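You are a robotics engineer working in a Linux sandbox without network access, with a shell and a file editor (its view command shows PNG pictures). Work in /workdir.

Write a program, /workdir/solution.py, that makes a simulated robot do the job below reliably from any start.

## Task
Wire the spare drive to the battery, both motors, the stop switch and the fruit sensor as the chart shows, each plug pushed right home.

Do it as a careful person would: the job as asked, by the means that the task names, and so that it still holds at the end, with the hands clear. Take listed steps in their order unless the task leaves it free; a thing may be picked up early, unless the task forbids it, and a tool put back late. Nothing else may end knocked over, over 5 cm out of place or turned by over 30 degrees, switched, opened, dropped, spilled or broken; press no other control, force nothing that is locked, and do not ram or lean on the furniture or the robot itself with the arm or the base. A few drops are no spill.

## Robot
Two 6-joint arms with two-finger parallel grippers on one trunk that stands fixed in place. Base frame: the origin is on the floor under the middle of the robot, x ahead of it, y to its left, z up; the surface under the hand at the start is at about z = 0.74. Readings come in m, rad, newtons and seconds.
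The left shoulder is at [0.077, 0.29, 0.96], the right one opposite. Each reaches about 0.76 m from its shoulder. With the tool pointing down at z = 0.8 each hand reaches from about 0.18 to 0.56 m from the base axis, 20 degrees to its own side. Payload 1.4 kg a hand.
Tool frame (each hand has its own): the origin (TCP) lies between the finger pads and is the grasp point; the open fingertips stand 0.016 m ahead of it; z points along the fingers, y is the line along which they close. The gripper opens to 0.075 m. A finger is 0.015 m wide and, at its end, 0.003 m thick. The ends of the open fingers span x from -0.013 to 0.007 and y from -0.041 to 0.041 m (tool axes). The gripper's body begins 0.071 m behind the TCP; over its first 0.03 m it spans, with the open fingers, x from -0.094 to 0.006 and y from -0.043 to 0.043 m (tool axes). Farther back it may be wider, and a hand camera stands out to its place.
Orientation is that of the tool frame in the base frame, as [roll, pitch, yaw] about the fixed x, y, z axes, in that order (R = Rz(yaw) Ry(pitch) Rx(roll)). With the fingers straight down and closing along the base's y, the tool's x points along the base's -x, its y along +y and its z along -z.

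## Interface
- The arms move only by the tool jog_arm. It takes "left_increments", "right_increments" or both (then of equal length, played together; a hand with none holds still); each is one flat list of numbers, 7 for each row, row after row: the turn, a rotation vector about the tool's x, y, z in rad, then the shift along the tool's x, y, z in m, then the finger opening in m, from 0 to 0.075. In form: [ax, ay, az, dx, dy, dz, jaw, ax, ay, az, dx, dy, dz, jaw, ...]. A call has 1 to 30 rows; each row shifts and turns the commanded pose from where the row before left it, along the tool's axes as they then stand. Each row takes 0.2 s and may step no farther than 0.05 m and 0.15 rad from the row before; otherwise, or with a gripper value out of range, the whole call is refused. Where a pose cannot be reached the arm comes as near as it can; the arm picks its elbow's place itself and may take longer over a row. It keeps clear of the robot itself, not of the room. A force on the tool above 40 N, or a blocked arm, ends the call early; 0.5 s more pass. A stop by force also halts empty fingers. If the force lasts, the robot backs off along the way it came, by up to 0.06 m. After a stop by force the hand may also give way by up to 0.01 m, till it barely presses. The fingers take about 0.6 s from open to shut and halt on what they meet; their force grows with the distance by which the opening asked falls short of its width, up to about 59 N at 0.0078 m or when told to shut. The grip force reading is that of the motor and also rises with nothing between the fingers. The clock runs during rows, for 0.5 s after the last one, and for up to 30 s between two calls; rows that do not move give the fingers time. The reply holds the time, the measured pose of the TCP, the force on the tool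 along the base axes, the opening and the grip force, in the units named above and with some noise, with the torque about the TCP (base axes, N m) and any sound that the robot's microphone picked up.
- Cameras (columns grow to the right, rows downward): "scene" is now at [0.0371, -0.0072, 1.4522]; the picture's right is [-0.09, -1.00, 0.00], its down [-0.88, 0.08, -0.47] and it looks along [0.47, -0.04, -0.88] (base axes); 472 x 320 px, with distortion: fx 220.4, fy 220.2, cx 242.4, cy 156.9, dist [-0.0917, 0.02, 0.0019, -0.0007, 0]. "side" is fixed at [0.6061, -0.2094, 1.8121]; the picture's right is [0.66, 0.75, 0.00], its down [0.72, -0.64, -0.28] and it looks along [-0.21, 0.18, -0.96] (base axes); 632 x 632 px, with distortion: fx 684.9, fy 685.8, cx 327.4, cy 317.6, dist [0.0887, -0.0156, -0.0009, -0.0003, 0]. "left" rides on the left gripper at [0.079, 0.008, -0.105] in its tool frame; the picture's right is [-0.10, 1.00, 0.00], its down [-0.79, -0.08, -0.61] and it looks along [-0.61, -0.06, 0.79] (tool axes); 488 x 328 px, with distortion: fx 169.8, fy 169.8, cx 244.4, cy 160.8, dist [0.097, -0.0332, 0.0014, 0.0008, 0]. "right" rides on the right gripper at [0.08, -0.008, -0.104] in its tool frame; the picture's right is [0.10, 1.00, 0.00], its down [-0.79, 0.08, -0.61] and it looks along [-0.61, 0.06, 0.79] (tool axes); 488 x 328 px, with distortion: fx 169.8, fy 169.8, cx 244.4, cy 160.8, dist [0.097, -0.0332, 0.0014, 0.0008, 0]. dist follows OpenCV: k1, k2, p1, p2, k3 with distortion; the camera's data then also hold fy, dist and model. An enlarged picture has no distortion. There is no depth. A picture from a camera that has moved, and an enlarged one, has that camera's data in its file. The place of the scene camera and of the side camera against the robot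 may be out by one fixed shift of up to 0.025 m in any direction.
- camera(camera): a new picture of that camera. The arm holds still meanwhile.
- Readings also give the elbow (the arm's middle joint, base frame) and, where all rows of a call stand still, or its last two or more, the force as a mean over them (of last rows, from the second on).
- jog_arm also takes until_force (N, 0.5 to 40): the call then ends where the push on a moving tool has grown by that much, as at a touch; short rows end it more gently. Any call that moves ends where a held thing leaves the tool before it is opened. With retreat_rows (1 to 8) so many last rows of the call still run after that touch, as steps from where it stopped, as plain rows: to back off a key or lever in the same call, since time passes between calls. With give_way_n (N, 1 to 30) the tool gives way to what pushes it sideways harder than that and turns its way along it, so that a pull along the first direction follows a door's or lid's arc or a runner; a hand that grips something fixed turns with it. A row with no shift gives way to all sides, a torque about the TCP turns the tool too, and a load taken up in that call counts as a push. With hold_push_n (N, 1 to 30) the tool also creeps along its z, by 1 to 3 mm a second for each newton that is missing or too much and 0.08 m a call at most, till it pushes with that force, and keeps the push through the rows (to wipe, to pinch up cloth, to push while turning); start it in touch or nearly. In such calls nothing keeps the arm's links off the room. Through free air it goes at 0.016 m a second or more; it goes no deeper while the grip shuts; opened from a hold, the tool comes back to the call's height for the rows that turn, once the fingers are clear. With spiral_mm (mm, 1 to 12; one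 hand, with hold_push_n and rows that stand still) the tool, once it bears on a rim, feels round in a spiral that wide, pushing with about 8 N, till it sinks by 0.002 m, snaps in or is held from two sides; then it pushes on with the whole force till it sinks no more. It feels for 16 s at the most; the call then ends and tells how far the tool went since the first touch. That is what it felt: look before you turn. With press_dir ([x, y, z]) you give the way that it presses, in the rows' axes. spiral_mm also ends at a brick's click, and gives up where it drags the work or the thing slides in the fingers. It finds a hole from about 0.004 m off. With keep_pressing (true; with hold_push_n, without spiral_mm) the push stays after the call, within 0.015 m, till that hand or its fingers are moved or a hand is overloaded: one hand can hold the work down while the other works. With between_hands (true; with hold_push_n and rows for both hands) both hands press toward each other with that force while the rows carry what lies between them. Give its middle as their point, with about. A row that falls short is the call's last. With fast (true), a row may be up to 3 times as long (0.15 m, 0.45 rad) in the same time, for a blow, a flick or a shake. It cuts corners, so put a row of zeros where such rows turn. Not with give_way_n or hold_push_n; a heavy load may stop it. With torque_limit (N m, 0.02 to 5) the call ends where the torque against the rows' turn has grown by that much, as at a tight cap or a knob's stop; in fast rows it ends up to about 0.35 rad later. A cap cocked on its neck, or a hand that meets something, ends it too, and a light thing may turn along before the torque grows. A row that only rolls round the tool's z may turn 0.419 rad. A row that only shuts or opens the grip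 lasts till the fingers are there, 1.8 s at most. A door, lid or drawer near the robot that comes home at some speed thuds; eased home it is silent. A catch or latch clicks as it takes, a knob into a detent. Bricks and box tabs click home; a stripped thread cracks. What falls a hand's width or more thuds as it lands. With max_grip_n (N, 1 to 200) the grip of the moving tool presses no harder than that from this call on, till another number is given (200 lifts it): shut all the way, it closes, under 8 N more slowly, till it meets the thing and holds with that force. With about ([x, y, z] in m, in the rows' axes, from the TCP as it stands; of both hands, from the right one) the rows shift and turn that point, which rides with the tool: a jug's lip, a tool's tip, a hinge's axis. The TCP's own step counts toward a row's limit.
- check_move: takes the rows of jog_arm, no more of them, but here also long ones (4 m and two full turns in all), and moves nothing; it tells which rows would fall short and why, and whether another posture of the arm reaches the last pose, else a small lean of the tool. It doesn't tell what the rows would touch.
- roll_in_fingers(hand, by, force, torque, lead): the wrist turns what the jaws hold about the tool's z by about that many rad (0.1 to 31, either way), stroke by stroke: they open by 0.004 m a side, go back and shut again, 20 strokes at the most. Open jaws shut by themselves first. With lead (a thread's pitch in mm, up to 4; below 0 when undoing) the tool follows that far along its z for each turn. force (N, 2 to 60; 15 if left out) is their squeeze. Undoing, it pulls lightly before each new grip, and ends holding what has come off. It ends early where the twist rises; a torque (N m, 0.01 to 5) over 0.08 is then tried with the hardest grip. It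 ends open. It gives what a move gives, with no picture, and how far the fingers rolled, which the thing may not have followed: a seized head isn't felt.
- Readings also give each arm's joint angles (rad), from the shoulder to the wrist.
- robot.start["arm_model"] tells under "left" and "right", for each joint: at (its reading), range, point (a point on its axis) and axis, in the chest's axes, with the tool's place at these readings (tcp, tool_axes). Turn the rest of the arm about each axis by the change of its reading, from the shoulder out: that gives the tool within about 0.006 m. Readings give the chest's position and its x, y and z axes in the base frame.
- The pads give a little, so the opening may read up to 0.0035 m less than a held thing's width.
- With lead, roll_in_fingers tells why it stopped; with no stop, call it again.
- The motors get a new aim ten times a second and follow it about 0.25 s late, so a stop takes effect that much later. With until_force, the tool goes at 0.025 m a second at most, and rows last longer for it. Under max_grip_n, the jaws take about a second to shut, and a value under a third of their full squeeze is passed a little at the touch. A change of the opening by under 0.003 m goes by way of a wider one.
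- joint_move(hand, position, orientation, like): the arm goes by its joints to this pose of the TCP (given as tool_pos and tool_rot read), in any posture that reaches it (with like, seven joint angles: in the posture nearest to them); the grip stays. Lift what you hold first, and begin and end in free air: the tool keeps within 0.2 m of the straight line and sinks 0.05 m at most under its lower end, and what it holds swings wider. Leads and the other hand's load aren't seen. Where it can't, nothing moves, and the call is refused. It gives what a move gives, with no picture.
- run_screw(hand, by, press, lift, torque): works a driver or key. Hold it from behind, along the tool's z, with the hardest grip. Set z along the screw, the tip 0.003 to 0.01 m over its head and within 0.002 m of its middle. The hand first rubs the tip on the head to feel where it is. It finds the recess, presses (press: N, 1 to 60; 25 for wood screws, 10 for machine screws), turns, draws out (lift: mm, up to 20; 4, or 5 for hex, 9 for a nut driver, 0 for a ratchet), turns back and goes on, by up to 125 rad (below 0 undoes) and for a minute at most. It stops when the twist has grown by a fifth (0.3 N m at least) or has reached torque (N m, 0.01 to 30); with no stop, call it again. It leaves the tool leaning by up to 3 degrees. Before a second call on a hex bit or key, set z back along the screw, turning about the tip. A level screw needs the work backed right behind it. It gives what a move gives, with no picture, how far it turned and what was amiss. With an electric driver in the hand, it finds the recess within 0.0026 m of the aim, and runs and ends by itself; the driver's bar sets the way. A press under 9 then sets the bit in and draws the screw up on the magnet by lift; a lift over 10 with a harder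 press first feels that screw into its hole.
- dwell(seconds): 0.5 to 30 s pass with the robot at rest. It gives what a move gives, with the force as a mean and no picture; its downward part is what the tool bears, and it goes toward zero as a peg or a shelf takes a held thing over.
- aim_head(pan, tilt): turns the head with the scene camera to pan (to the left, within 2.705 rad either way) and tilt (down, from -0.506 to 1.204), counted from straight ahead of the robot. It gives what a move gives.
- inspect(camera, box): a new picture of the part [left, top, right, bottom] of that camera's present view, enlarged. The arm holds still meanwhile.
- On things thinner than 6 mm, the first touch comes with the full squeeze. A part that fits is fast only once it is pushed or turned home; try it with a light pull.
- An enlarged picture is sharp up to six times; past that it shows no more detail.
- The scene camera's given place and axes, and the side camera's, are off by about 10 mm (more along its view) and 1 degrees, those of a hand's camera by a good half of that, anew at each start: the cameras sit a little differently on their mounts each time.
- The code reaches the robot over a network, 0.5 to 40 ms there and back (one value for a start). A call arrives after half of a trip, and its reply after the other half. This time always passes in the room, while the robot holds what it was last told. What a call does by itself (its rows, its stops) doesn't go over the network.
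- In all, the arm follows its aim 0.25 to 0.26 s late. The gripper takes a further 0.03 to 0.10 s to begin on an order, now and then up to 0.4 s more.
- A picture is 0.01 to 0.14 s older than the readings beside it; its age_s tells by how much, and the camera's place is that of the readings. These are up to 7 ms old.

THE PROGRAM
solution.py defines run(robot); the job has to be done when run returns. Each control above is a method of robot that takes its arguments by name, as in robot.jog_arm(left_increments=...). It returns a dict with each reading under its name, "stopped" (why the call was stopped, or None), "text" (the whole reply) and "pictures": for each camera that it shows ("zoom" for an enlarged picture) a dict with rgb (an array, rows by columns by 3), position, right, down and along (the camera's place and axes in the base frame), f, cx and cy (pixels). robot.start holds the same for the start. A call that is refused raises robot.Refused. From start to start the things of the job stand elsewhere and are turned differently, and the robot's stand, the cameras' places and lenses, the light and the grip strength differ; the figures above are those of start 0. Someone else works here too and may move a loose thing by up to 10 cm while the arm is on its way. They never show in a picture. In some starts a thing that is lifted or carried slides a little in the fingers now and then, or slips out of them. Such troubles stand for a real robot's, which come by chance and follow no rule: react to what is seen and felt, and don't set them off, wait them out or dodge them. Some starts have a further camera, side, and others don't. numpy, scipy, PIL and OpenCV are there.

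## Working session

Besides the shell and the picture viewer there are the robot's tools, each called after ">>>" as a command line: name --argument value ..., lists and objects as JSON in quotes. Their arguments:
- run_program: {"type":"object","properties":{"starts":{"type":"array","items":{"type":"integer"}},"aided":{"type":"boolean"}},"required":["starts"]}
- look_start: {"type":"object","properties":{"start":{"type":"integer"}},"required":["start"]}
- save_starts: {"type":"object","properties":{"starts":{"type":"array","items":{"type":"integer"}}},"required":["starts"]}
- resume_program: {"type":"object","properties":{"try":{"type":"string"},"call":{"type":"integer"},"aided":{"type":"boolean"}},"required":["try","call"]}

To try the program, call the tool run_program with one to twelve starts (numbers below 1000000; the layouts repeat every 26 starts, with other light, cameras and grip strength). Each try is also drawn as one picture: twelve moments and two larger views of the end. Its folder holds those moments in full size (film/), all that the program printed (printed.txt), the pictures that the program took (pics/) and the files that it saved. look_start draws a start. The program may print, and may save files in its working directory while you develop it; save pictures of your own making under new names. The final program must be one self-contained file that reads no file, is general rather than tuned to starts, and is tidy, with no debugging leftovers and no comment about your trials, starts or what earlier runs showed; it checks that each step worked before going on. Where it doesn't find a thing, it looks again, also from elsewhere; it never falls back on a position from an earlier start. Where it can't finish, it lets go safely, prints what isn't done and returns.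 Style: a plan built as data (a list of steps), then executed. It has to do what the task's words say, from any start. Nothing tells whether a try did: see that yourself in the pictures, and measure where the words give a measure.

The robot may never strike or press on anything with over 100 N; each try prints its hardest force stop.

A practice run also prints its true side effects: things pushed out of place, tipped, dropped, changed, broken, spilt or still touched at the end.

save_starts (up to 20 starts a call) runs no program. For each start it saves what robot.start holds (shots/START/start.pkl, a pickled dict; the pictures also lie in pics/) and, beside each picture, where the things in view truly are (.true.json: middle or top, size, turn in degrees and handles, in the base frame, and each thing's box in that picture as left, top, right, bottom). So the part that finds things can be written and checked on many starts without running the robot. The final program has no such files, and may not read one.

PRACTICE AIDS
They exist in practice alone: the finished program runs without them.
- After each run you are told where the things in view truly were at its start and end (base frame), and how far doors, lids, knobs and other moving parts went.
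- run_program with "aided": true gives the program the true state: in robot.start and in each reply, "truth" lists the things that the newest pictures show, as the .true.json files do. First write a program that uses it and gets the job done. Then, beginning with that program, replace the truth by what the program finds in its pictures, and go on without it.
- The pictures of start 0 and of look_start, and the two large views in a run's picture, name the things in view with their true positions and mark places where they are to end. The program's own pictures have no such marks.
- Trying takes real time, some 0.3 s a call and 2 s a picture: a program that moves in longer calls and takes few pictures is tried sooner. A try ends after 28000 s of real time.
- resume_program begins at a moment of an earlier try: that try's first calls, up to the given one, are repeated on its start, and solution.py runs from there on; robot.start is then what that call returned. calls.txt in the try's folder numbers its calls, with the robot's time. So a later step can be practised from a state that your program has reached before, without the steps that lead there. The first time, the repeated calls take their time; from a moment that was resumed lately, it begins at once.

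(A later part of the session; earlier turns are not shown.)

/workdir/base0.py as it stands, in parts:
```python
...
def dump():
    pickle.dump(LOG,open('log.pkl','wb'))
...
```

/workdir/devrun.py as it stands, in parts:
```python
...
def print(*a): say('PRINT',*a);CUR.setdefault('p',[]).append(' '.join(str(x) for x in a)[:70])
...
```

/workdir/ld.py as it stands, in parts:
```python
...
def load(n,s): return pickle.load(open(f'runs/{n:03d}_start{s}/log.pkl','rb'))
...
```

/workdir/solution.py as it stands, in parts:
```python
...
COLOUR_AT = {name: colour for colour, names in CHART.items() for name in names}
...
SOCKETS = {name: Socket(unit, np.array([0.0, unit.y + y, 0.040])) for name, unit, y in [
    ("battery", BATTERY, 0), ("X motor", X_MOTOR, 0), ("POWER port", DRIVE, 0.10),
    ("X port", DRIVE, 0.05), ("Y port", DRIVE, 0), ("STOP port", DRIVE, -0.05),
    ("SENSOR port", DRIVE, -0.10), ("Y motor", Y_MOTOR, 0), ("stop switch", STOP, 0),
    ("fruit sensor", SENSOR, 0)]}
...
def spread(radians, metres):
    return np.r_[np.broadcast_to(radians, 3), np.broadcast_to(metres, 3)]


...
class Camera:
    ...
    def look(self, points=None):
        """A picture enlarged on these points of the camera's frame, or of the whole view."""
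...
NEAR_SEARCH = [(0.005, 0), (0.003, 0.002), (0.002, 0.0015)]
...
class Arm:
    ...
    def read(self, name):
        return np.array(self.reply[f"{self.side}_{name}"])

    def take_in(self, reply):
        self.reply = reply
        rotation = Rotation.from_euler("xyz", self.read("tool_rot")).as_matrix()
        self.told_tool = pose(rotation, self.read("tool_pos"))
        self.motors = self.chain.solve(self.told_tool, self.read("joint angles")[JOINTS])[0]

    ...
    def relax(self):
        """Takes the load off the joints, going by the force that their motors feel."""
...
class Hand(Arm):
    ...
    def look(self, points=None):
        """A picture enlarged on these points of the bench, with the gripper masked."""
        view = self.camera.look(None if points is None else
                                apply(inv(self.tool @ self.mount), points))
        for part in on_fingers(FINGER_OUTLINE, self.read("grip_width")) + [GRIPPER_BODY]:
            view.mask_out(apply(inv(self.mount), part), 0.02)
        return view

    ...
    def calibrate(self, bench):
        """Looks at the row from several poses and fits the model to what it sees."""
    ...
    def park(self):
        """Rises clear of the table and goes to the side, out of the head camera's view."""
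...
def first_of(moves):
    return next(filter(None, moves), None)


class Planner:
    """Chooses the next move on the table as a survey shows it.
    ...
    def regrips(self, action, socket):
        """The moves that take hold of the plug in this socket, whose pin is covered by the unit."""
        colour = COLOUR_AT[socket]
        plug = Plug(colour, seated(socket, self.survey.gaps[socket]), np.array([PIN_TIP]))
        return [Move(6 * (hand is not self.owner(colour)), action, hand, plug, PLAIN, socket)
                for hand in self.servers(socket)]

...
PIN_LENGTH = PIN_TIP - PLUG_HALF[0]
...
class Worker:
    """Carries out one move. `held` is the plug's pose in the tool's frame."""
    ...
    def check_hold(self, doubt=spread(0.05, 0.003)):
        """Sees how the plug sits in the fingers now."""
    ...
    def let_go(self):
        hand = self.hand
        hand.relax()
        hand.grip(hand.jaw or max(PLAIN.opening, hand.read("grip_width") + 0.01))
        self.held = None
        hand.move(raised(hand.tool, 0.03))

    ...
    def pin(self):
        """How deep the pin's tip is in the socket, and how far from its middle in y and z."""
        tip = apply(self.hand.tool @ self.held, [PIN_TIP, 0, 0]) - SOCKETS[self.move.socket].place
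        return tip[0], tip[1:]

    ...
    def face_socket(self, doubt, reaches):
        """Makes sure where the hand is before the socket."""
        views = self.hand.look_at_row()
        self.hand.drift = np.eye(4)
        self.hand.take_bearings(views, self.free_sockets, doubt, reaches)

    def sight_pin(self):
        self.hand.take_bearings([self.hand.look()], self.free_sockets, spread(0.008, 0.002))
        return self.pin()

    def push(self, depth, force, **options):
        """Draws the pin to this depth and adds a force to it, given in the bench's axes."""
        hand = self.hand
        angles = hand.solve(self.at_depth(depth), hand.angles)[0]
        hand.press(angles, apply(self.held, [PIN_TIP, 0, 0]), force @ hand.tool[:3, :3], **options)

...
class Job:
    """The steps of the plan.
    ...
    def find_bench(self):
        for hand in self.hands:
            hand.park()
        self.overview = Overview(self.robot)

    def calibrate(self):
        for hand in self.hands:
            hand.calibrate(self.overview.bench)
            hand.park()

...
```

```bash
cd /workdir && f=$(ls shots/0/pics/*scene*.true.json 2>/dev/null | head -1); [ -z "$f" ] && f=$(find shots -name '*.true.json' | head -1); echo $f; python -c "
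import json,sys
d=json.load(open('$f'));print(json.dumps(d)[:900])"; cat mkres.py; sed -n 1424,1453p solution.py
python - <<'E'
import glob
for d in sorted(glob.glob('/workdir/runs/046_start*')):
    L=[l.split() for l in open(d+'/calls.txt')]
    t=[0]+[float(l[1]) for l in L]; n=[l[3] for l in L]; dt=[b-a for a,b in zip(t,t[1:])]
    seats=[i for i in range(1,len(L)-4) if n[i]=='jog_arm' and n[i-1]=='inspect' and 2.55<dt[i]<3.4 and n[i+1:i+4]==['jog_arm']*3 and dt[i+1]<2.2]
    print(d[-4:],len(seats),[int(L[i][0]) for i in seats])
E
```

```text
shots/0/pics/000_scene.true.json
{"time_s": 0.0, "things": [{"name": "red lead", "centre": [0.282, 0.125, 0.743], "corners": [[0.292, 0.335, 0.748], [0.272, -0.085, 0.748], [0.272, -0.085, 0.748], [0.292, 0.335, 0.748]], "top_z": 0.748, "box": [126, 194, 254, 204]}, {"name": "red plug", "centre": [0.293, 0.357, 0.748], "size": [0.016, 0.016, 0.05], "yaw": 135.0, "tilt": 90, "foot_top_z": [0.74, 0.756], "box": [111, 197, 126, 203]}, {"name": "red plug", "centre": [0.271, -0.108, 0.748], "size": [0.016, 0.016, 0.05], "yaw": 51.0, "tilt": 90, "foot_top_z": [0.74, 0.756], "box": [254, 192, 270, 198]}, {"name": "blue lead", "centre": [0.432, -0.202, 0.743], "corners": [[0.449, 0.008, 0.748], [0.416, -0.411, 0.748], [0.416, -0.411, 0.748], [0.449, 0.008, 0.748]], "top_z": 0.748, "box": [224, 149, 337, 154]}, {"name": "blue plug", "centre": [0.451, 0.03, 0.748], "size": [0.016, 0.016, 0.05], "yaw": 39.0, "tilt": 90, "foot_top_
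# usage: mkres.py run start body.py : builds solution.py that restores the hands' state from a log
import sys,base64,zlib
from dev import *
run,s=int(sys.argv[1]),int(sys.argv[2]);L=load(run,s)
st=[e for e in L if e['k']=='start'][0]['start'];h=[e for e in L if e['k']=='hands'][0]
pics=pickle.load(open('shots/%d/start.pkl'%(s%26),'rb'))['pictures']
blob=base64.b64encode(zlib.compress(pickle.dumps(dict(st=st,h=h,pics={k:{a:(np.zeros_like(b) if a=='rgb' else b) for a,b in v.items()} for k,v in pics.items()})))).decode()
src=''.join(open(f).read() for f in sorted(glob.glob('src/[a-h]_*.py')))
open('solution.py','w').write(src+'''
import pickle,base64,zlib
np.set_printoptions(precision=3, suppress=True, linewidth=170)
B=pickle.loads(zlib.decompress(base64.b64decode(%r)))
class Proxy:
    def __init__(s,r): s.r=r;s.start=dict(B['st'],pictures=B['pics'])
    def __getattr__(s,n): return getattr(s.r,n)
def restore(robot):
    hs=[Hand(Proxy(robot),x) for x in('left','right')];rep=robot.dwell(seconds=0.5)
    for x,er in zip(hs,B['h']['errors']): x.rough_bench=B['h']['bench'];x.errors=er;x.offsets,x.mount,x.bench=x.model(er);x.take_in(rep)
    return hs
def snap(robot,n): cv2.imwrite('s%%s.png'%%n,robot.camera(camera='scene')['pictures']['scene']['rgb'][...,::-1])
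'''%blob+open(sys.argv[3]).read())
    def regrips(self, action, socket):
        """The moves that take hold of the plug in this socket, whose pin is covered by the unit."""
        colour = COLOUR_AT[socket]
        plug = Plug(colour, seated(socket, self.survey.gaps[socket]), np.array([PIN_TIP]))
        return [Move(6 * (hand is not self.owner(colour)), action, hand, plug, PLAIN, socket)
                for hand in self.servers(socket)]

    def wiring(self, colour):
        """The next move for this lead, or None if it is wired or no move is possible.

        If the second plug cannot be had, the lead is hoisted anew by its first.
        """
        gaps, (port, unit) = self.survey.gaps, CHART[colour]
        for socket in port, unit:
            if gaps.get(socket, 0) > HOME_WITHIN:
                return first_of(self.regrips("press_home", socket))
        if colour not in self.anchored:
            return self.first_plug(colour, port, unit) or self.clearing(colour)
        filled, socket = (port, unit) if port in gaps else (unit, port)
        if socket in gaps:
            return None
        return (self.second_plug(colour, filled, socket) or self.clearing(colour)
                or self.best_hoist(self.regrips("insert", filled)))


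# ---------------------------------------------------------------- handling plugs

CARRY_HEIGHT = 0.075
PIN_LENGTH = PIN_TIP - PLUG_HALF[0]
ENTERING_FORCES = (3, 5, 7, 8, 8)
7020 10 [149, 189, 234, 279, 366, 406, 459, 502, 546, 595]
7023 10 [128, 167, 247, 290, 379, 421, 465, 508, 554, 594]
7024 10 [130, 169, 245, 315, 463, 505, 551, 596, 695, 736]
7026 10 [131, 175, 297, 343, 426, 476, 521, 560, 606, 649]
7027 10 [129, 172, 222, 266, 350, 421, 470, 511, 552, 594]
7028 10 [129, 176, 224, 263, 380, 422, 473, 607, 657, 697]
7030 10 [129, 168, 251, 291, 373, 413, 465, 506, 550, 590]
7032 10 [128, 168, 255, 296, 414, 455, 500, 540, 585, 634]
7034 10 [194, 239, 282, 320, 370, 440, 484, 524, 577, 618]
7038 10 [124, 163, 242, 282, 376, 415, 459, 500, 547, 586]
7041 10 [128, 169, 255, 300, 385, 435, 484, 525, 574, 615]
7045 10 [132, 175, 222, 260, 378, 422, 465, 507, 556, 600]
```

```bash
cd /workdir && sed -n 728,835p final_v4.py && sed -n 1029,1044p final_v4.py && sed -n 1210,1233p final_v4.py && tail -1 runs/046_start7032/calls.txt runs/046_start7041/calls.txt 2>/dev/null || (tail -n1 runs/046_start7032/calls.txt; tail -n1 runs/046_start7041/calls.txt); sed -n 578,600p final_v4.py; grep -n "robot.start\|\.start\[" final_v4.py
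```

```text
    `drift` is what the model misses at the place where the hand last took its bearings.
    """

    def __init__(self, robot, side):
        super().__init__(robot, side)
        self.sign = 1 if side == "left" else -1
        self.camera = Camera(robot, side)
        self.colours = None
        self.told_mount = inv(self.told_tool) @ View(robot.start["pictures"][side]).told_pose
        self.rough_bench, self.drift = USUAL_BENCH, np.eye(4)
        self.errors = np.zeros(len(MODEL_DOUBT))
        self.offsets, self.mount, self.bench = self.model(self.errors)
        self.fixes = []
        self.fingertips = None

    def model(self, errors):
        """The joints' offsets, the camera in the tool's frame and the bench in the base frame."""
        bench = self.rough_bench @ turn(z=errors[12]) @ shift(*errors[13:])
        return errors[:6], self.told_mount @ nudge(errors[6:12]), bench

    @property
    def tool(self):
        angles = self.angles + self.chain.sag(self.angles) + self.offsets
        return inv(self.bench @ self.drift) @ self.chain.tool(angles)

    def solve(self, goal, angles, **options):
        bend = self.chain.sag(angles) + self.offsets
        angles, miss = self.chain.solve(self.bench @ self.drift @ goal, angles + bend, **options)
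        return angles - bend, miss

    def refine_model(self):
        def residuals(errors):
            offsets, mount, bench = self.model(errors)
            parts = [errors / MODEL_DOUBT]
            parts += [gap(bench @ camera, self.chain.tool(angles + offsets) @ mount)
                      / spread(0.004, 0.001) for angles, camera in self.fixes]
            if self.fingertips is not None:
                tips = apply(inv(mount), on_fingers(FINGERTIP, JAW_OPEN))
                parts.append((tips[:, :2] / tips[:, 2:] - self.fingertips).ravel() / 0.001)
            return np.concatenate(parts)

        self.errors = least_squares(residuals, self.errors, x_scale=MODEL_DOUBT, loss="soft_l1",
                                    f_scale=2, max_nfev=15).x
        self.offsets, self.mount, self.bench = self.model(self.errors)

    def look(self, points=None):
        """A picture enlarged on these points of the bench, with the gripper masked."""
        view = self.camera.look(None if points is None else
                                apply(inv(self.tool @ self.mount), points))
        for part in on_fingers(FINGER_OUTLINE, self.read("grip_width")) + [GRIPPER_BODY]:
            view.mask_out(apply(inv(self.mount), part), 0.02)
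        return view

    def look_at_row(self):
        return [self.look(), self.look(corners((0, self.tool[1, 3], 0.035), [0, 0.08, 0.04]))]

    def take_bearings(self, views, sockets, doubt, reaches=NEAR_SEARCH):
        """Corrects the hand's pose by these views of the row; gives the sockets that fit it."""
        guess = self.tool @ self.mount
        camera, seen = locate_camera(views, guess, guess, doubt, sockets, reaches)
        self.drift = self.drift @ guess @ inv(camera)
        return seen

    def sight_plug(self, colour, guess, doubt):
        """The pose of the plug that lies within `doubt` of `guess`, or None."""
        camera = self.tool @ self.mount
        region = apply(inv(camera) @ guess, corners(0, [0.028, 0.012, 0.012] + 2 * doubt[3:]))
        view = self.camera.look(region)
        found = find_plug(view, self.colours, colour, inv(camera) @ guess, doubt)
        return None if found is None else camera @ found

    def add_fix(self):
        """Refines the model by where the row is seen from the present pose."""
        views, guess = self.look_at_row(), self.tool @ self.mount
        doubt = spread(0.04, [0.015, 0.02, 0.01]) / (1 + min(len(self.fixes), 2))
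        for search in (False, True)[len(self.fixes) < 2:]:
            camera = match_colours(views[0], guess, doubt) if search else guess
            camera, seen = locate_camera(views, camera, guess, doubt, SOCKETS, WIDE_SEARCH)
            if len(seen) >= 3:
                self.fixes.append((self.angles + self.chain.sag(self.angles), camera))
                self.refine_model()
                return

    def calibrate(self, bench):
        """Looks at the row from several poses and fits the model to what it sees."""
        self.rough_bench = self.bench = bench
        tips = apply(inv(self.told_mount), corners(FINGERTIP * [1, 0, 1], [0.02, 0.06, 0.005]))
        tip_views = []
        with suppress(Setback):
            self.move(self.waypoint(GATE))
        for count, (x, y, z, heading, lean) in enumerate(LOOKOUTS * 2, start=1):
            place = (x, self.sign * y - bench[1, 3], z)
            lookout = hand_pose(place, *np.radians([self.sign * heading, lean]))
            if self.reaches(lookout):
                with suppress(Setback):
                    self.move(lookout, rest=3)
                self.add_fix()
                tip_views.append(self.camera.look(tips))
            if count >= len(LOOKOUTS) and len(self.fixes) >= 5:
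                self.fingertips = find_fingertips(tip_views, self.told_mount)
                if self.fingertips is not None:
                    self.refine_model()
                    self.colours = Colours(self.look(), self.tool @ self.mount)
                    return
        raise Setback(f"the {self.side} hand's camera cannot make out the units")

    def stretch(self, place):
        """How far from the shoulder a place is, seen from above."""
    def __init__(self, robot):
        self.camera = Camera(robot, "scene")
        for pan, tilt in HEAD_AIMS:
            robot.aim_head(pan=pan, tilt=tilt)
            whole = self.camera.look()
            guess = inv(USUAL_BENCH) @ whole.told_pose
            self.place = match_colours(whole, guess, np.array([5, 5, 20, 40, 70, 10]) * 1e-3)
            views = [self.look(corners((0, y, 0.04), [0, 0.16, 0.04])) for y in (0.26, 0, -0.28)]
            self.place, sockets = locate_camera(views, self.place, guess, spread(0.03, 1), SOCKETS,
                                                WIDE_SEARCH)
            if len(sockets) >= 7:
                self.bench = shift(*(whole.told_pose @ inv(self.place))[:2, 3], TABLE_Z)
                self.colours = Colours(whole, self.place)
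                return
        raise Setback("the row of units is not in sight")

    A lead's first plug is brought to its socket by way of a hoist, so that the lead comes to lie
    on top of all others, with its second plug on the bare table toward the end of the row.
    """

    def __init__(self, hands, survey, lifted, failed):
        self.hands, self.survey, self.lifted, self.failed = hands, survey, lifted, failed
        self.anchored = {COLOUR_AT[socket] for socket in survey.gaps}
        self.distances = {colour: cv2.distanceTransform(np.uint8(lead < 0.5), cv2.DIST_L2, 3)
                          for colour, lead in survey.leads.items()}

    def loose(self, colour):
        return [plug for plug in self.survey.loose if plug.colour == colour]

    def owner(self, colour):
        """The hand on the side of the unit that this lead goes to."""
        _, unit = CHART[colour]
        return self.hands[int(SOCKETS[unit].place[1] < 0)]

    def servers(self, socket):
        """The hands that can push a plug into this socket, the nearer one first."""
        hands = [hand for hand in self.hands if
                 all(hand.reaches(seated(socket, short) @ PLAIN.tool) for short in (-0.01, 0.04))]
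        return sorted(hands, key=lambda hand: hand.stretch(SOCKETS[socket].place))

642 798.9 s inspect
624 755.3 s inspect
            step /= max(1, 2 * abs(step).max())
            step = np.clip(angles + step, self.low, self.high) - angles
            angles = angles + step
            if abs(step).max() < 1e-4:
                break
        return angles, norm(error)


class Arm:
    """Moves one arm by its readings. `lead` is how far each motor's command is ahead of it."""

    def __init__(self, robot, side):
        self.robot, self.side = robot, side
        self.chain = Chain(robot.start, side)
        self.lead = np.zeros(6)
        self.jaw = JAW_OPEN
        self.take_in(robot.start)

    @property
    def angles(self):
        return self.motors - SLACK * np.clip(1.5 * self.lead / FRICTION, -1, 1)

    def read(self, name):
217:        picture = robot.start["pictures"][name]
591:        self.chain = Chain(robot.start, side)
594:        self.take_in(robot.start)
736:        self.told_mount = inv(self.told_tool) @ View(robot.start["pictures"][side]).told_pose
```

```bash
cd /workdir && cat > probe1.py <<'E'

# ======== probe: calibrate only, then store the job's state
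import pickle
def run(robot):
    job = Job(robot); job.find_bench(); job.calibrate()
    G = globals()
    class P(pickle.Pickler):
        def persistent_id(self, o):
            if o is robot: return 'robot'
            if isinstance(o, type) and G.get(o.__name__) is o and o.__module__ == Job.__module__: return o.__name__
    with open('job.pkl', 'wb') as f: P(f).dump(job)
    print('stored')
E
cat final_v4.py probe1.py > solution.py
```

```text
(no output)
```

>>> run_program --starts '[7032,7041]' --aided true

```text
start 7032: the program ran to its end; ended at 97 s after 85 calls; force stops 0; side effects: none; picture: runs/047_start7032/film.png
truly, at the start (base frame, m): red lead middle [0.498, 0.103, 0.743]; red plug middle [0.431, 0.321, 0.748], turned 147.0 degrees; red plug middle [0.504, -0.126, 0.748], turned -43.0 degrees; blue lead middle [0.481, -0.115, 0.743]; blue plug middle [0.469, 0.117, 0.748], turned 96.0 degrees; blue plug middle [0.484, -0.348, 0.748], turned 100.0 degrees; yellow lead middle [0.355, -0.22, 0.743]; yellow plug middle [0.332, 0.012, 0.748], turned 115.0 degrees; yellow plug middle [0.377, -0.452, 0.748], turned 153.0 degrees; white lead middle [0.413, -0.165, 0.743]; white plug middle [0.414, 0.068, 0.748], turned 82.0 degrees; white plug middle [0.411, -0.398, 0.748], turned 51.0 degrees; green lead middle [0.51, 0.204, 0.744]; green plug middle [0.485, 0.429, 0.748], turned -125.0 degrees; green plug middle [0.52, -0.023, 0.748], turned 86.0 degrees
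truly, at the end (base frame, m): red lead middle [0.498, 0.103, 0.743]; red plug middle [0.431, 0.321, 0.748], turned 147.0 degrees; red plug middle [0.504, -0.126, 0.748], turned -43.0 degrees; blue lead middle [0.481, -0.115, 0.743]; blue plug middle [0.469, 0.117, 0.748], turned 96.0 degrees; blue plug middle [0.484, -0.348, 0.748], turned 100.0 degrees; yellow lead middle [0.355, -0.22, 0.743]; yellow plug middle [0.332, 0.012, 0.748], turned 115.0 degrees; yellow plug middle [0.377, -0.452, 0.748], turned 153.0 degrees; white lead middle [0.413, -0.165, 0.743]; white plug middle [0.414, 0.068, 0.748], turned 82.0 degrees; white plug middle [0.411, -0.398, 0.748], turned 51.0 degrees; green lead middle [0.51, 0.204, 0.744]; green plug middle [0.485, 0.429, 0.748], turned -125.0 degrees; green plug middle [0.52, -0.023, 0.748], turned 86.0 degrees
stored

start 7041: the program ran to its end; ended at 99 s after 85 calls; force stops 0; side effects: none; picture: runs/047_start7041/film.png
truly, at the start (base frame, m): red lead middle [0.398, 0.177, 0.747]; red plug middle [0.358, 0.406, 0.748], turned 110.0 degrees; red plug middle [0.447, -0.049, 0.752], turned -70.0 degrees; blue lead middle [0.512, -0.183, 0.743]; blue plug middle [0.492, 0.049, 0.748], turned 48.0 degrees; blue plug middle [0.532, -0.415, 0.748], turned 129.0 degrees; yellow lead middle [0.361, -0.037, 0.744]; yellow plug middle [0.36, 0.196, 0.748], turned 40.0 degrees; yellow plug middle [0.374, -0.269, 0.748], turned 154.0 degrees; white lead middle [0.383, -0.141, 0.743]; white plug middle [0.329, 0.084, 0.748], turned -61.0 degrees; white plug middle [0.436, -0.367, 0.748], turned -64.0 degrees; green lead middle [0.435, 0.223, 0.743]; green plug middle [0.432, 0.456, 0.748], turned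 52.0 degrees; green plug middle [0.439, -0.01, 0.748], turned -83.0 degrees
truly, at the end (base frame, m): red lead middle [0.398, 0.177, 0.747]; red plug middle [0.358, 0.406, 0.748], turned 110.0 degrees; red plug middle [0.447, -0.049, 0.752], turned -70.0 degrees; blue lead middle [0.512, -0.183, 0.743]; blue plug middle [0.492, 0.049, 0.748], turned 48.0 degrees; blue plug middle [0.532, -0.415, 0.748], turned 129.0 degrees; yellow lead middle [0.361, -0.037, 0.744]; yellow plug middle [0.36, 0.196, 0.748], turned 40.0 degrees; yellow plug middle [0.374, -0.269, 0.748], turned 154.0 degrees; white lead middle [0.383, -0.141, 0.743]; white plug middle [0.329, 0.084, 0.748], turned -61.0 degrees; white plug middle [0.436, -0.367, 0.748], turned -64.0 degrees; green lead middle [0.435, 0.223, 0.743]; green plug middle [0.432, 0.456, 0.748], turned 52.0 degrees; green plug middle [0.439, -0.01, 0.748], turned -83.0 degrees
stored
```

```bash
cd /workdir && ls runs/047_start7032 && cat > mkprobe.py <<'E'
import base64, zlib
blobs={s:base64.b64encode(zlib.compress(open(f'runs/047_start{s}/job.pkl','rb').read())).decode() for s in (7032,7041)}
open('solution.py','w').write(open('final_v4.py').read()+'''
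import pickle, base64, zlib, io
BLOBS=%r
def run(robot):
    G=globals()
    class U(pickle.Unpickler):
        def persistent_load(self,k): return robot if k=='robot' else G[k]
    rep=robot.dwell(seconds=0.5)
    s,socket=(7032,'X port') if rep['time_s']>780 else (7041,'Y port')
    job=U(io.BytesIO(zlib.decompress(base64.b64decode(BLOBS[s])))).load()
    for h in job.hands: h.take_in(rep)
    job.tried=set(SOCKETS)
    sv=job.look()
    print('gaps mm',{k:round(1e3*float(v),1) for k,v in sv.gaps.items()})
    colour=COLOUR_AT[socket]
    def truth(tag):
        t=robot.camera(camera='scene').get('truth') or []
        t=t['things'] if isinstance(t,dict) else t
        print(tag,[x['centre'] for x in t if x['name']==colour+' plug'])
    move=first_of(Planner(job.hands,sv,[],[]).regrips('press_home',socket))
    w=Worker(move,set());h=w.hand
    take=h.take_in
    def listen(reply):
        for l in reply.get('text','').split(chr(10)):
            if any(k in l for k in('snap','click','thud','heard')): print('   sound:',l)
        take(reply)
    h.take_in=listen
    truth('before')
    w.take();w.check_hold();w.face_socket(spread(0.02,0.005),NEAR_SEARCH);truth('gripped')
    way=[float(p) for p in w.held[:3,0]]
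    def press(tag):
        with suppress(Setback):
            w.push(PIN_LENGTH,np.array([11,0,0]),rest=8,hold_push_n=18,press_dir=way,keep_pressing=True)
        print(tag,'snap' in h.reply['text'],h.read('ft_force'));h.relax();truth(' after '+tag)
    press('press 1')
    for f in (2,4,6,9,12,16,20,25):
        with suppress(Setback): w.push(w.pin()[0],np.array([-f,0,0]))
        d=w.sight_pin()[0]
        print('pull',f,'F',h.read('ft_force'),'short mm',round(1e3*(PIN_LENGTH-d),1));truth('  ')
        if PIN_LENGTH-d>0.004: break
    h.relax()
    press('press 2')
    w.let_go();h.park();truth('end')
'''%blobs)
E
python mkprobe.py && ls -la solution.py
```

```text
calls.txt
film
film.png
job.pkl
pics
printed.txt
solution.py
-rw-r--r-- 1 agent agent 38653694 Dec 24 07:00 solution.py
```

>>> resume_program --try "046_start7032" --call 642 --aided true

```text
start 7032: the program ran to its end; ended at 843 s after 55 calls; force stops 0; side effects: none; picture: runs/048_start7032/film.png
truly, at the start (base frame, m): red lead middle [0.498, 0.103, 0.743]; red plug middle [0.431, 0.321, 0.748], turned 147.0 degrees; red plug middle [0.504, -0.126, 0.748], turned -43.0 degrees; blue lead middle [0.481, -0.115, 0.743]; blue plug middle [0.469, 0.117, 0.748], turned 96.0 degrees; blue plug middle [0.484, -0.348, 0.748], turned 100.0 degrees; yellow lead middle [0.355, -0.22, 0.743]; yellow plug middle [0.332, 0.012, 0.748], turned 115.0 degrees; yellow plug middle [0.377, -0.452, 0.748], turned 153.0 degrees; white lead middle [0.413, -0.165, 0.743]; white plug middle [0.414, 0.068, 0.748], turned 82.0 degrees; white plug middle [0.411, -0.398, 0.748], turned 51.0 degrees; green lead middle [0.51, 0.204, 0.744]; green plug middle [0.485, 0.429, 0.748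], turned -125.0 degrees; green plug middle [0.52, -0.023, 0.748], turned 86.0 degrees
truly, at the end (base frame, m): red lead middle [0.405, 0.213, 0.761]; red plug middle [0.518, 0.101, 0.78], turned -104.0 degrees; red plug middle [0.519, 0.32, 0.781], turned 90.0 degrees; blue lead middle [0.393, 0.129, 0.757]; blue plug middle [0.519, 0.199, 0.78], turned -93.0 degrees; blue plug middle [0.508, 0.058, 0.748], turned -80.0 degrees; yellow lead middle [0.405, -0.104, 0.758]; yellow plug middle [0.519, -0.001, 0.78], turned 75.0 degrees; yellow plug middle [0.52, -0.198, 0.78], turned -2.0 degrees; white lead middle [0.409, -0.176, 0.762]; white plug middle [0.519, -0.295, 0.781], turned 90.0 degrees; white plug middle [0.519, -0.051, 0.78], turned -99.0 degrees; green lead middle [0.416, -0.241, 0.769]; green plug middle [0.519, -0.101, 0.78], turned -95.0 degrees; green plug middle [0.519, -0.383, 0.78], turned 86.0 degrees
gaps mm {'POWER port': 2.5, 'SENSOR port': 2.9, 'STOP port': 3.0, 'X motor': 2.3, 'X port': 3.1, 'Y motor': 2.1, 'Y port': 2.8, 'battery': 1.5, 'fruit sensor': 1.9, 'stop switch': 1.8}
before [[0.519, 0.199, 0.78], [0.518, 0.051, 0.78]]
gripped [[0.519, 0.199, 0.78], [0.519, 0.051, 0.78]]
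press 1 False [-23.9   4.3   7.3]
 after press 1 [[0.519, 0.199, 0.78], [0.519, 0.05, 0.782]]
pull 2 F [ 4.8 -3.5  2.6] short mm 0.4
   [[0.519, 0.199, 0.78], [0.519, 0.05, 0.78]]
pull 4 F [ 7.5 -4.   2.2] short mm 0.6
   [[0.519, 0.199, 0.78], [0.519, 0.05, 0.78]]
pull 6 F [ 7.4 -2.5  1.4] short mm 0.4
   [[0.519, 0.199, 0.78], [0.519, 0.05, 0.78]]
pull 9 F [11.6 -3.6  2.1] short mm 0.5
   [[0.519, 0.199, 0.78], [0.519, 0.05, 0.78]]
   sound: heard: pop
pull 12 F [1.  1.  4.5] short mm 64.9
   [[0.519, 0.199, 0.78], [0.454, 0.067, 0.751]]
press 2 False [-23.    2.9   6.4]
 after press 2 [[0.519, 0.199, 0.78], [0.509, 0.074, 0.751]]
end [[0.519, 0.199, 0.78], [0.508, 0.058, 0.748]]
```

>>> resume_program --try "046_start7041" --call 624 --aided true

```text
start 7041: the program ran to its end; ended at 800 s after 50 calls; force stops 0; side effects: none; picture: runs/049_start7041/film.png
truly, at the start (base frame, m): red lead middle [0.398, 0.177, 0.747]; red plug middle [0.358, 0.406, 0.748], turned 110.0 degrees; red plug middle [0.447, -0.049, 0.752], turned -70.0 degrees; blue lead middle [0.512, -0.183, 0.743]; blue plug middle [0.492, 0.049, 0.748], turned 48.0 degrees; blue plug middle [0.532, -0.415, 0.748], turned 129.0 degrees; yellow lead middle [0.361, -0.037, 0.744]; yellow plug middle [0.36, 0.196, 0.748], turned 40.0 degrees; yellow plug middle [0.374, -0.269, 0.748], turned 154.0 degrees; white lead middle [0.383, -0.141, 0.743]; white plug middle [0.329, 0.084, 0.748], turned -61.0 degrees; white plug middle [0.436, -0.367, 0.748], turned -64.0 degrees; green lead middle [0.435, 0.223, 0.743]; green plug middle [0.432, 0.456, 0.748], turned 52.0 degrees; green plug middle [0.439, -0.01, 0.748], turned -83.0 degrees
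truly, at the end (base frame, m): red lead middle [0.413, 0.243, 0.761]; red plug middle [0.519, 0.149, 0.78], turned -88.0 degrees; red plug middle [0.519, 0.37, 0.78], turned 91.0 degrees; blue lead middle [0.423, 0.199, 0.757]; blue plug middle [0.519, 0.101, 0.78], turned -99.0 degrees; blue plug middle [0.519, 0.248, 0.781], turned 90.0 degrees; yellow lead middle [0.396, -0.037, 0.753]; yellow plug middle [0.519, -0.149, 0.78], turned 93.0 degrees; yellow plug middle [0.495, 0.094, 0.748], turned 99.0 degrees; white lead middle [0.409, -0.123, 0.762]; white plug middle [0.519, -0.245, 0.78], turned 90.0 degrees; white plug middle [0.519, 0.0, 0.779], turned -132.0 degrees; green lead middle [0.417, -0.193, 0.765]; green plug middle [0.519, -0.335, 0.781], turned 90.0 degrees; green plug middle [0.519, -0.051, 0.78], turned -86.0 degrees
gaps mm {'POWER port': 0.9, 'SENSOR port': 1.2, 'STOP port': 1.7, 'X motor': 0.4, 'X port': 1.2, 'Y motor': 1.3, 'Y port': 2.2, 'battery': 0.7, 'fruit sensor': -0.2, 'stop switch': 0.2}
before [[0.519, -0.149, 0.78], [0.518, 0.049, 0.78]]
gripped [[0.519, -0.149, 0.78], [0.518, 0.049, 0.779]]
press 1 False [-22.9   2.1   2.8]
 after press 1 [[0.519, -0.149, 0.78], [0.519, 0.05, 0.782]]
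pull 2 F [ 5.1 -3.6  0.9] short mm -0.3
   [[0.519, -0.149, 0.78], [0.519, 0.05, 0.78]]
pull 4 F [ 7.3 -2.3  0. ] short mm -0.1
   [[0.519, -0.149, 0.78], [0.519, 0.05, 0.78]]
pull 6 F [ 8.9 -4.6  1.7] short mm -0.4
   [[0.519, -0.149, 0.78], [0.519, 0.05, 0.78]]
pull 9 F [10.7 -2.9  3.3] short mm -0.2
   [[0.519, -0.149, 0.78], [0.519, 0.05, 0.78]]
   sound: heard: pop
pull 12 F [ 2.1 -0.3  5.9] short mm 63.1
   [[0.519, -0.149, 0.78], [0.456, 0.064, 0.751]]
press 2 False [-25.9   3.2   6.1]
 after press 2 [[0.519, -0.149, 0.78], [0.498, 0.079, 0.763]]
end [[0.519, -0.149, 0.78], [0.495, 0.094, 0.748]]
```

```bash
cd /workdir && cp final_v4.py solution.py && cmp solution.py runs/046_start7020/solution.py && echo "restored: identical to the program of run 046" && wc -lc solution.py && ls runs | grep -c '_start80[0-3][0-9]$'
```

```text
restored: identical to the program of run 046
 1761 86121 solution.py
0
```

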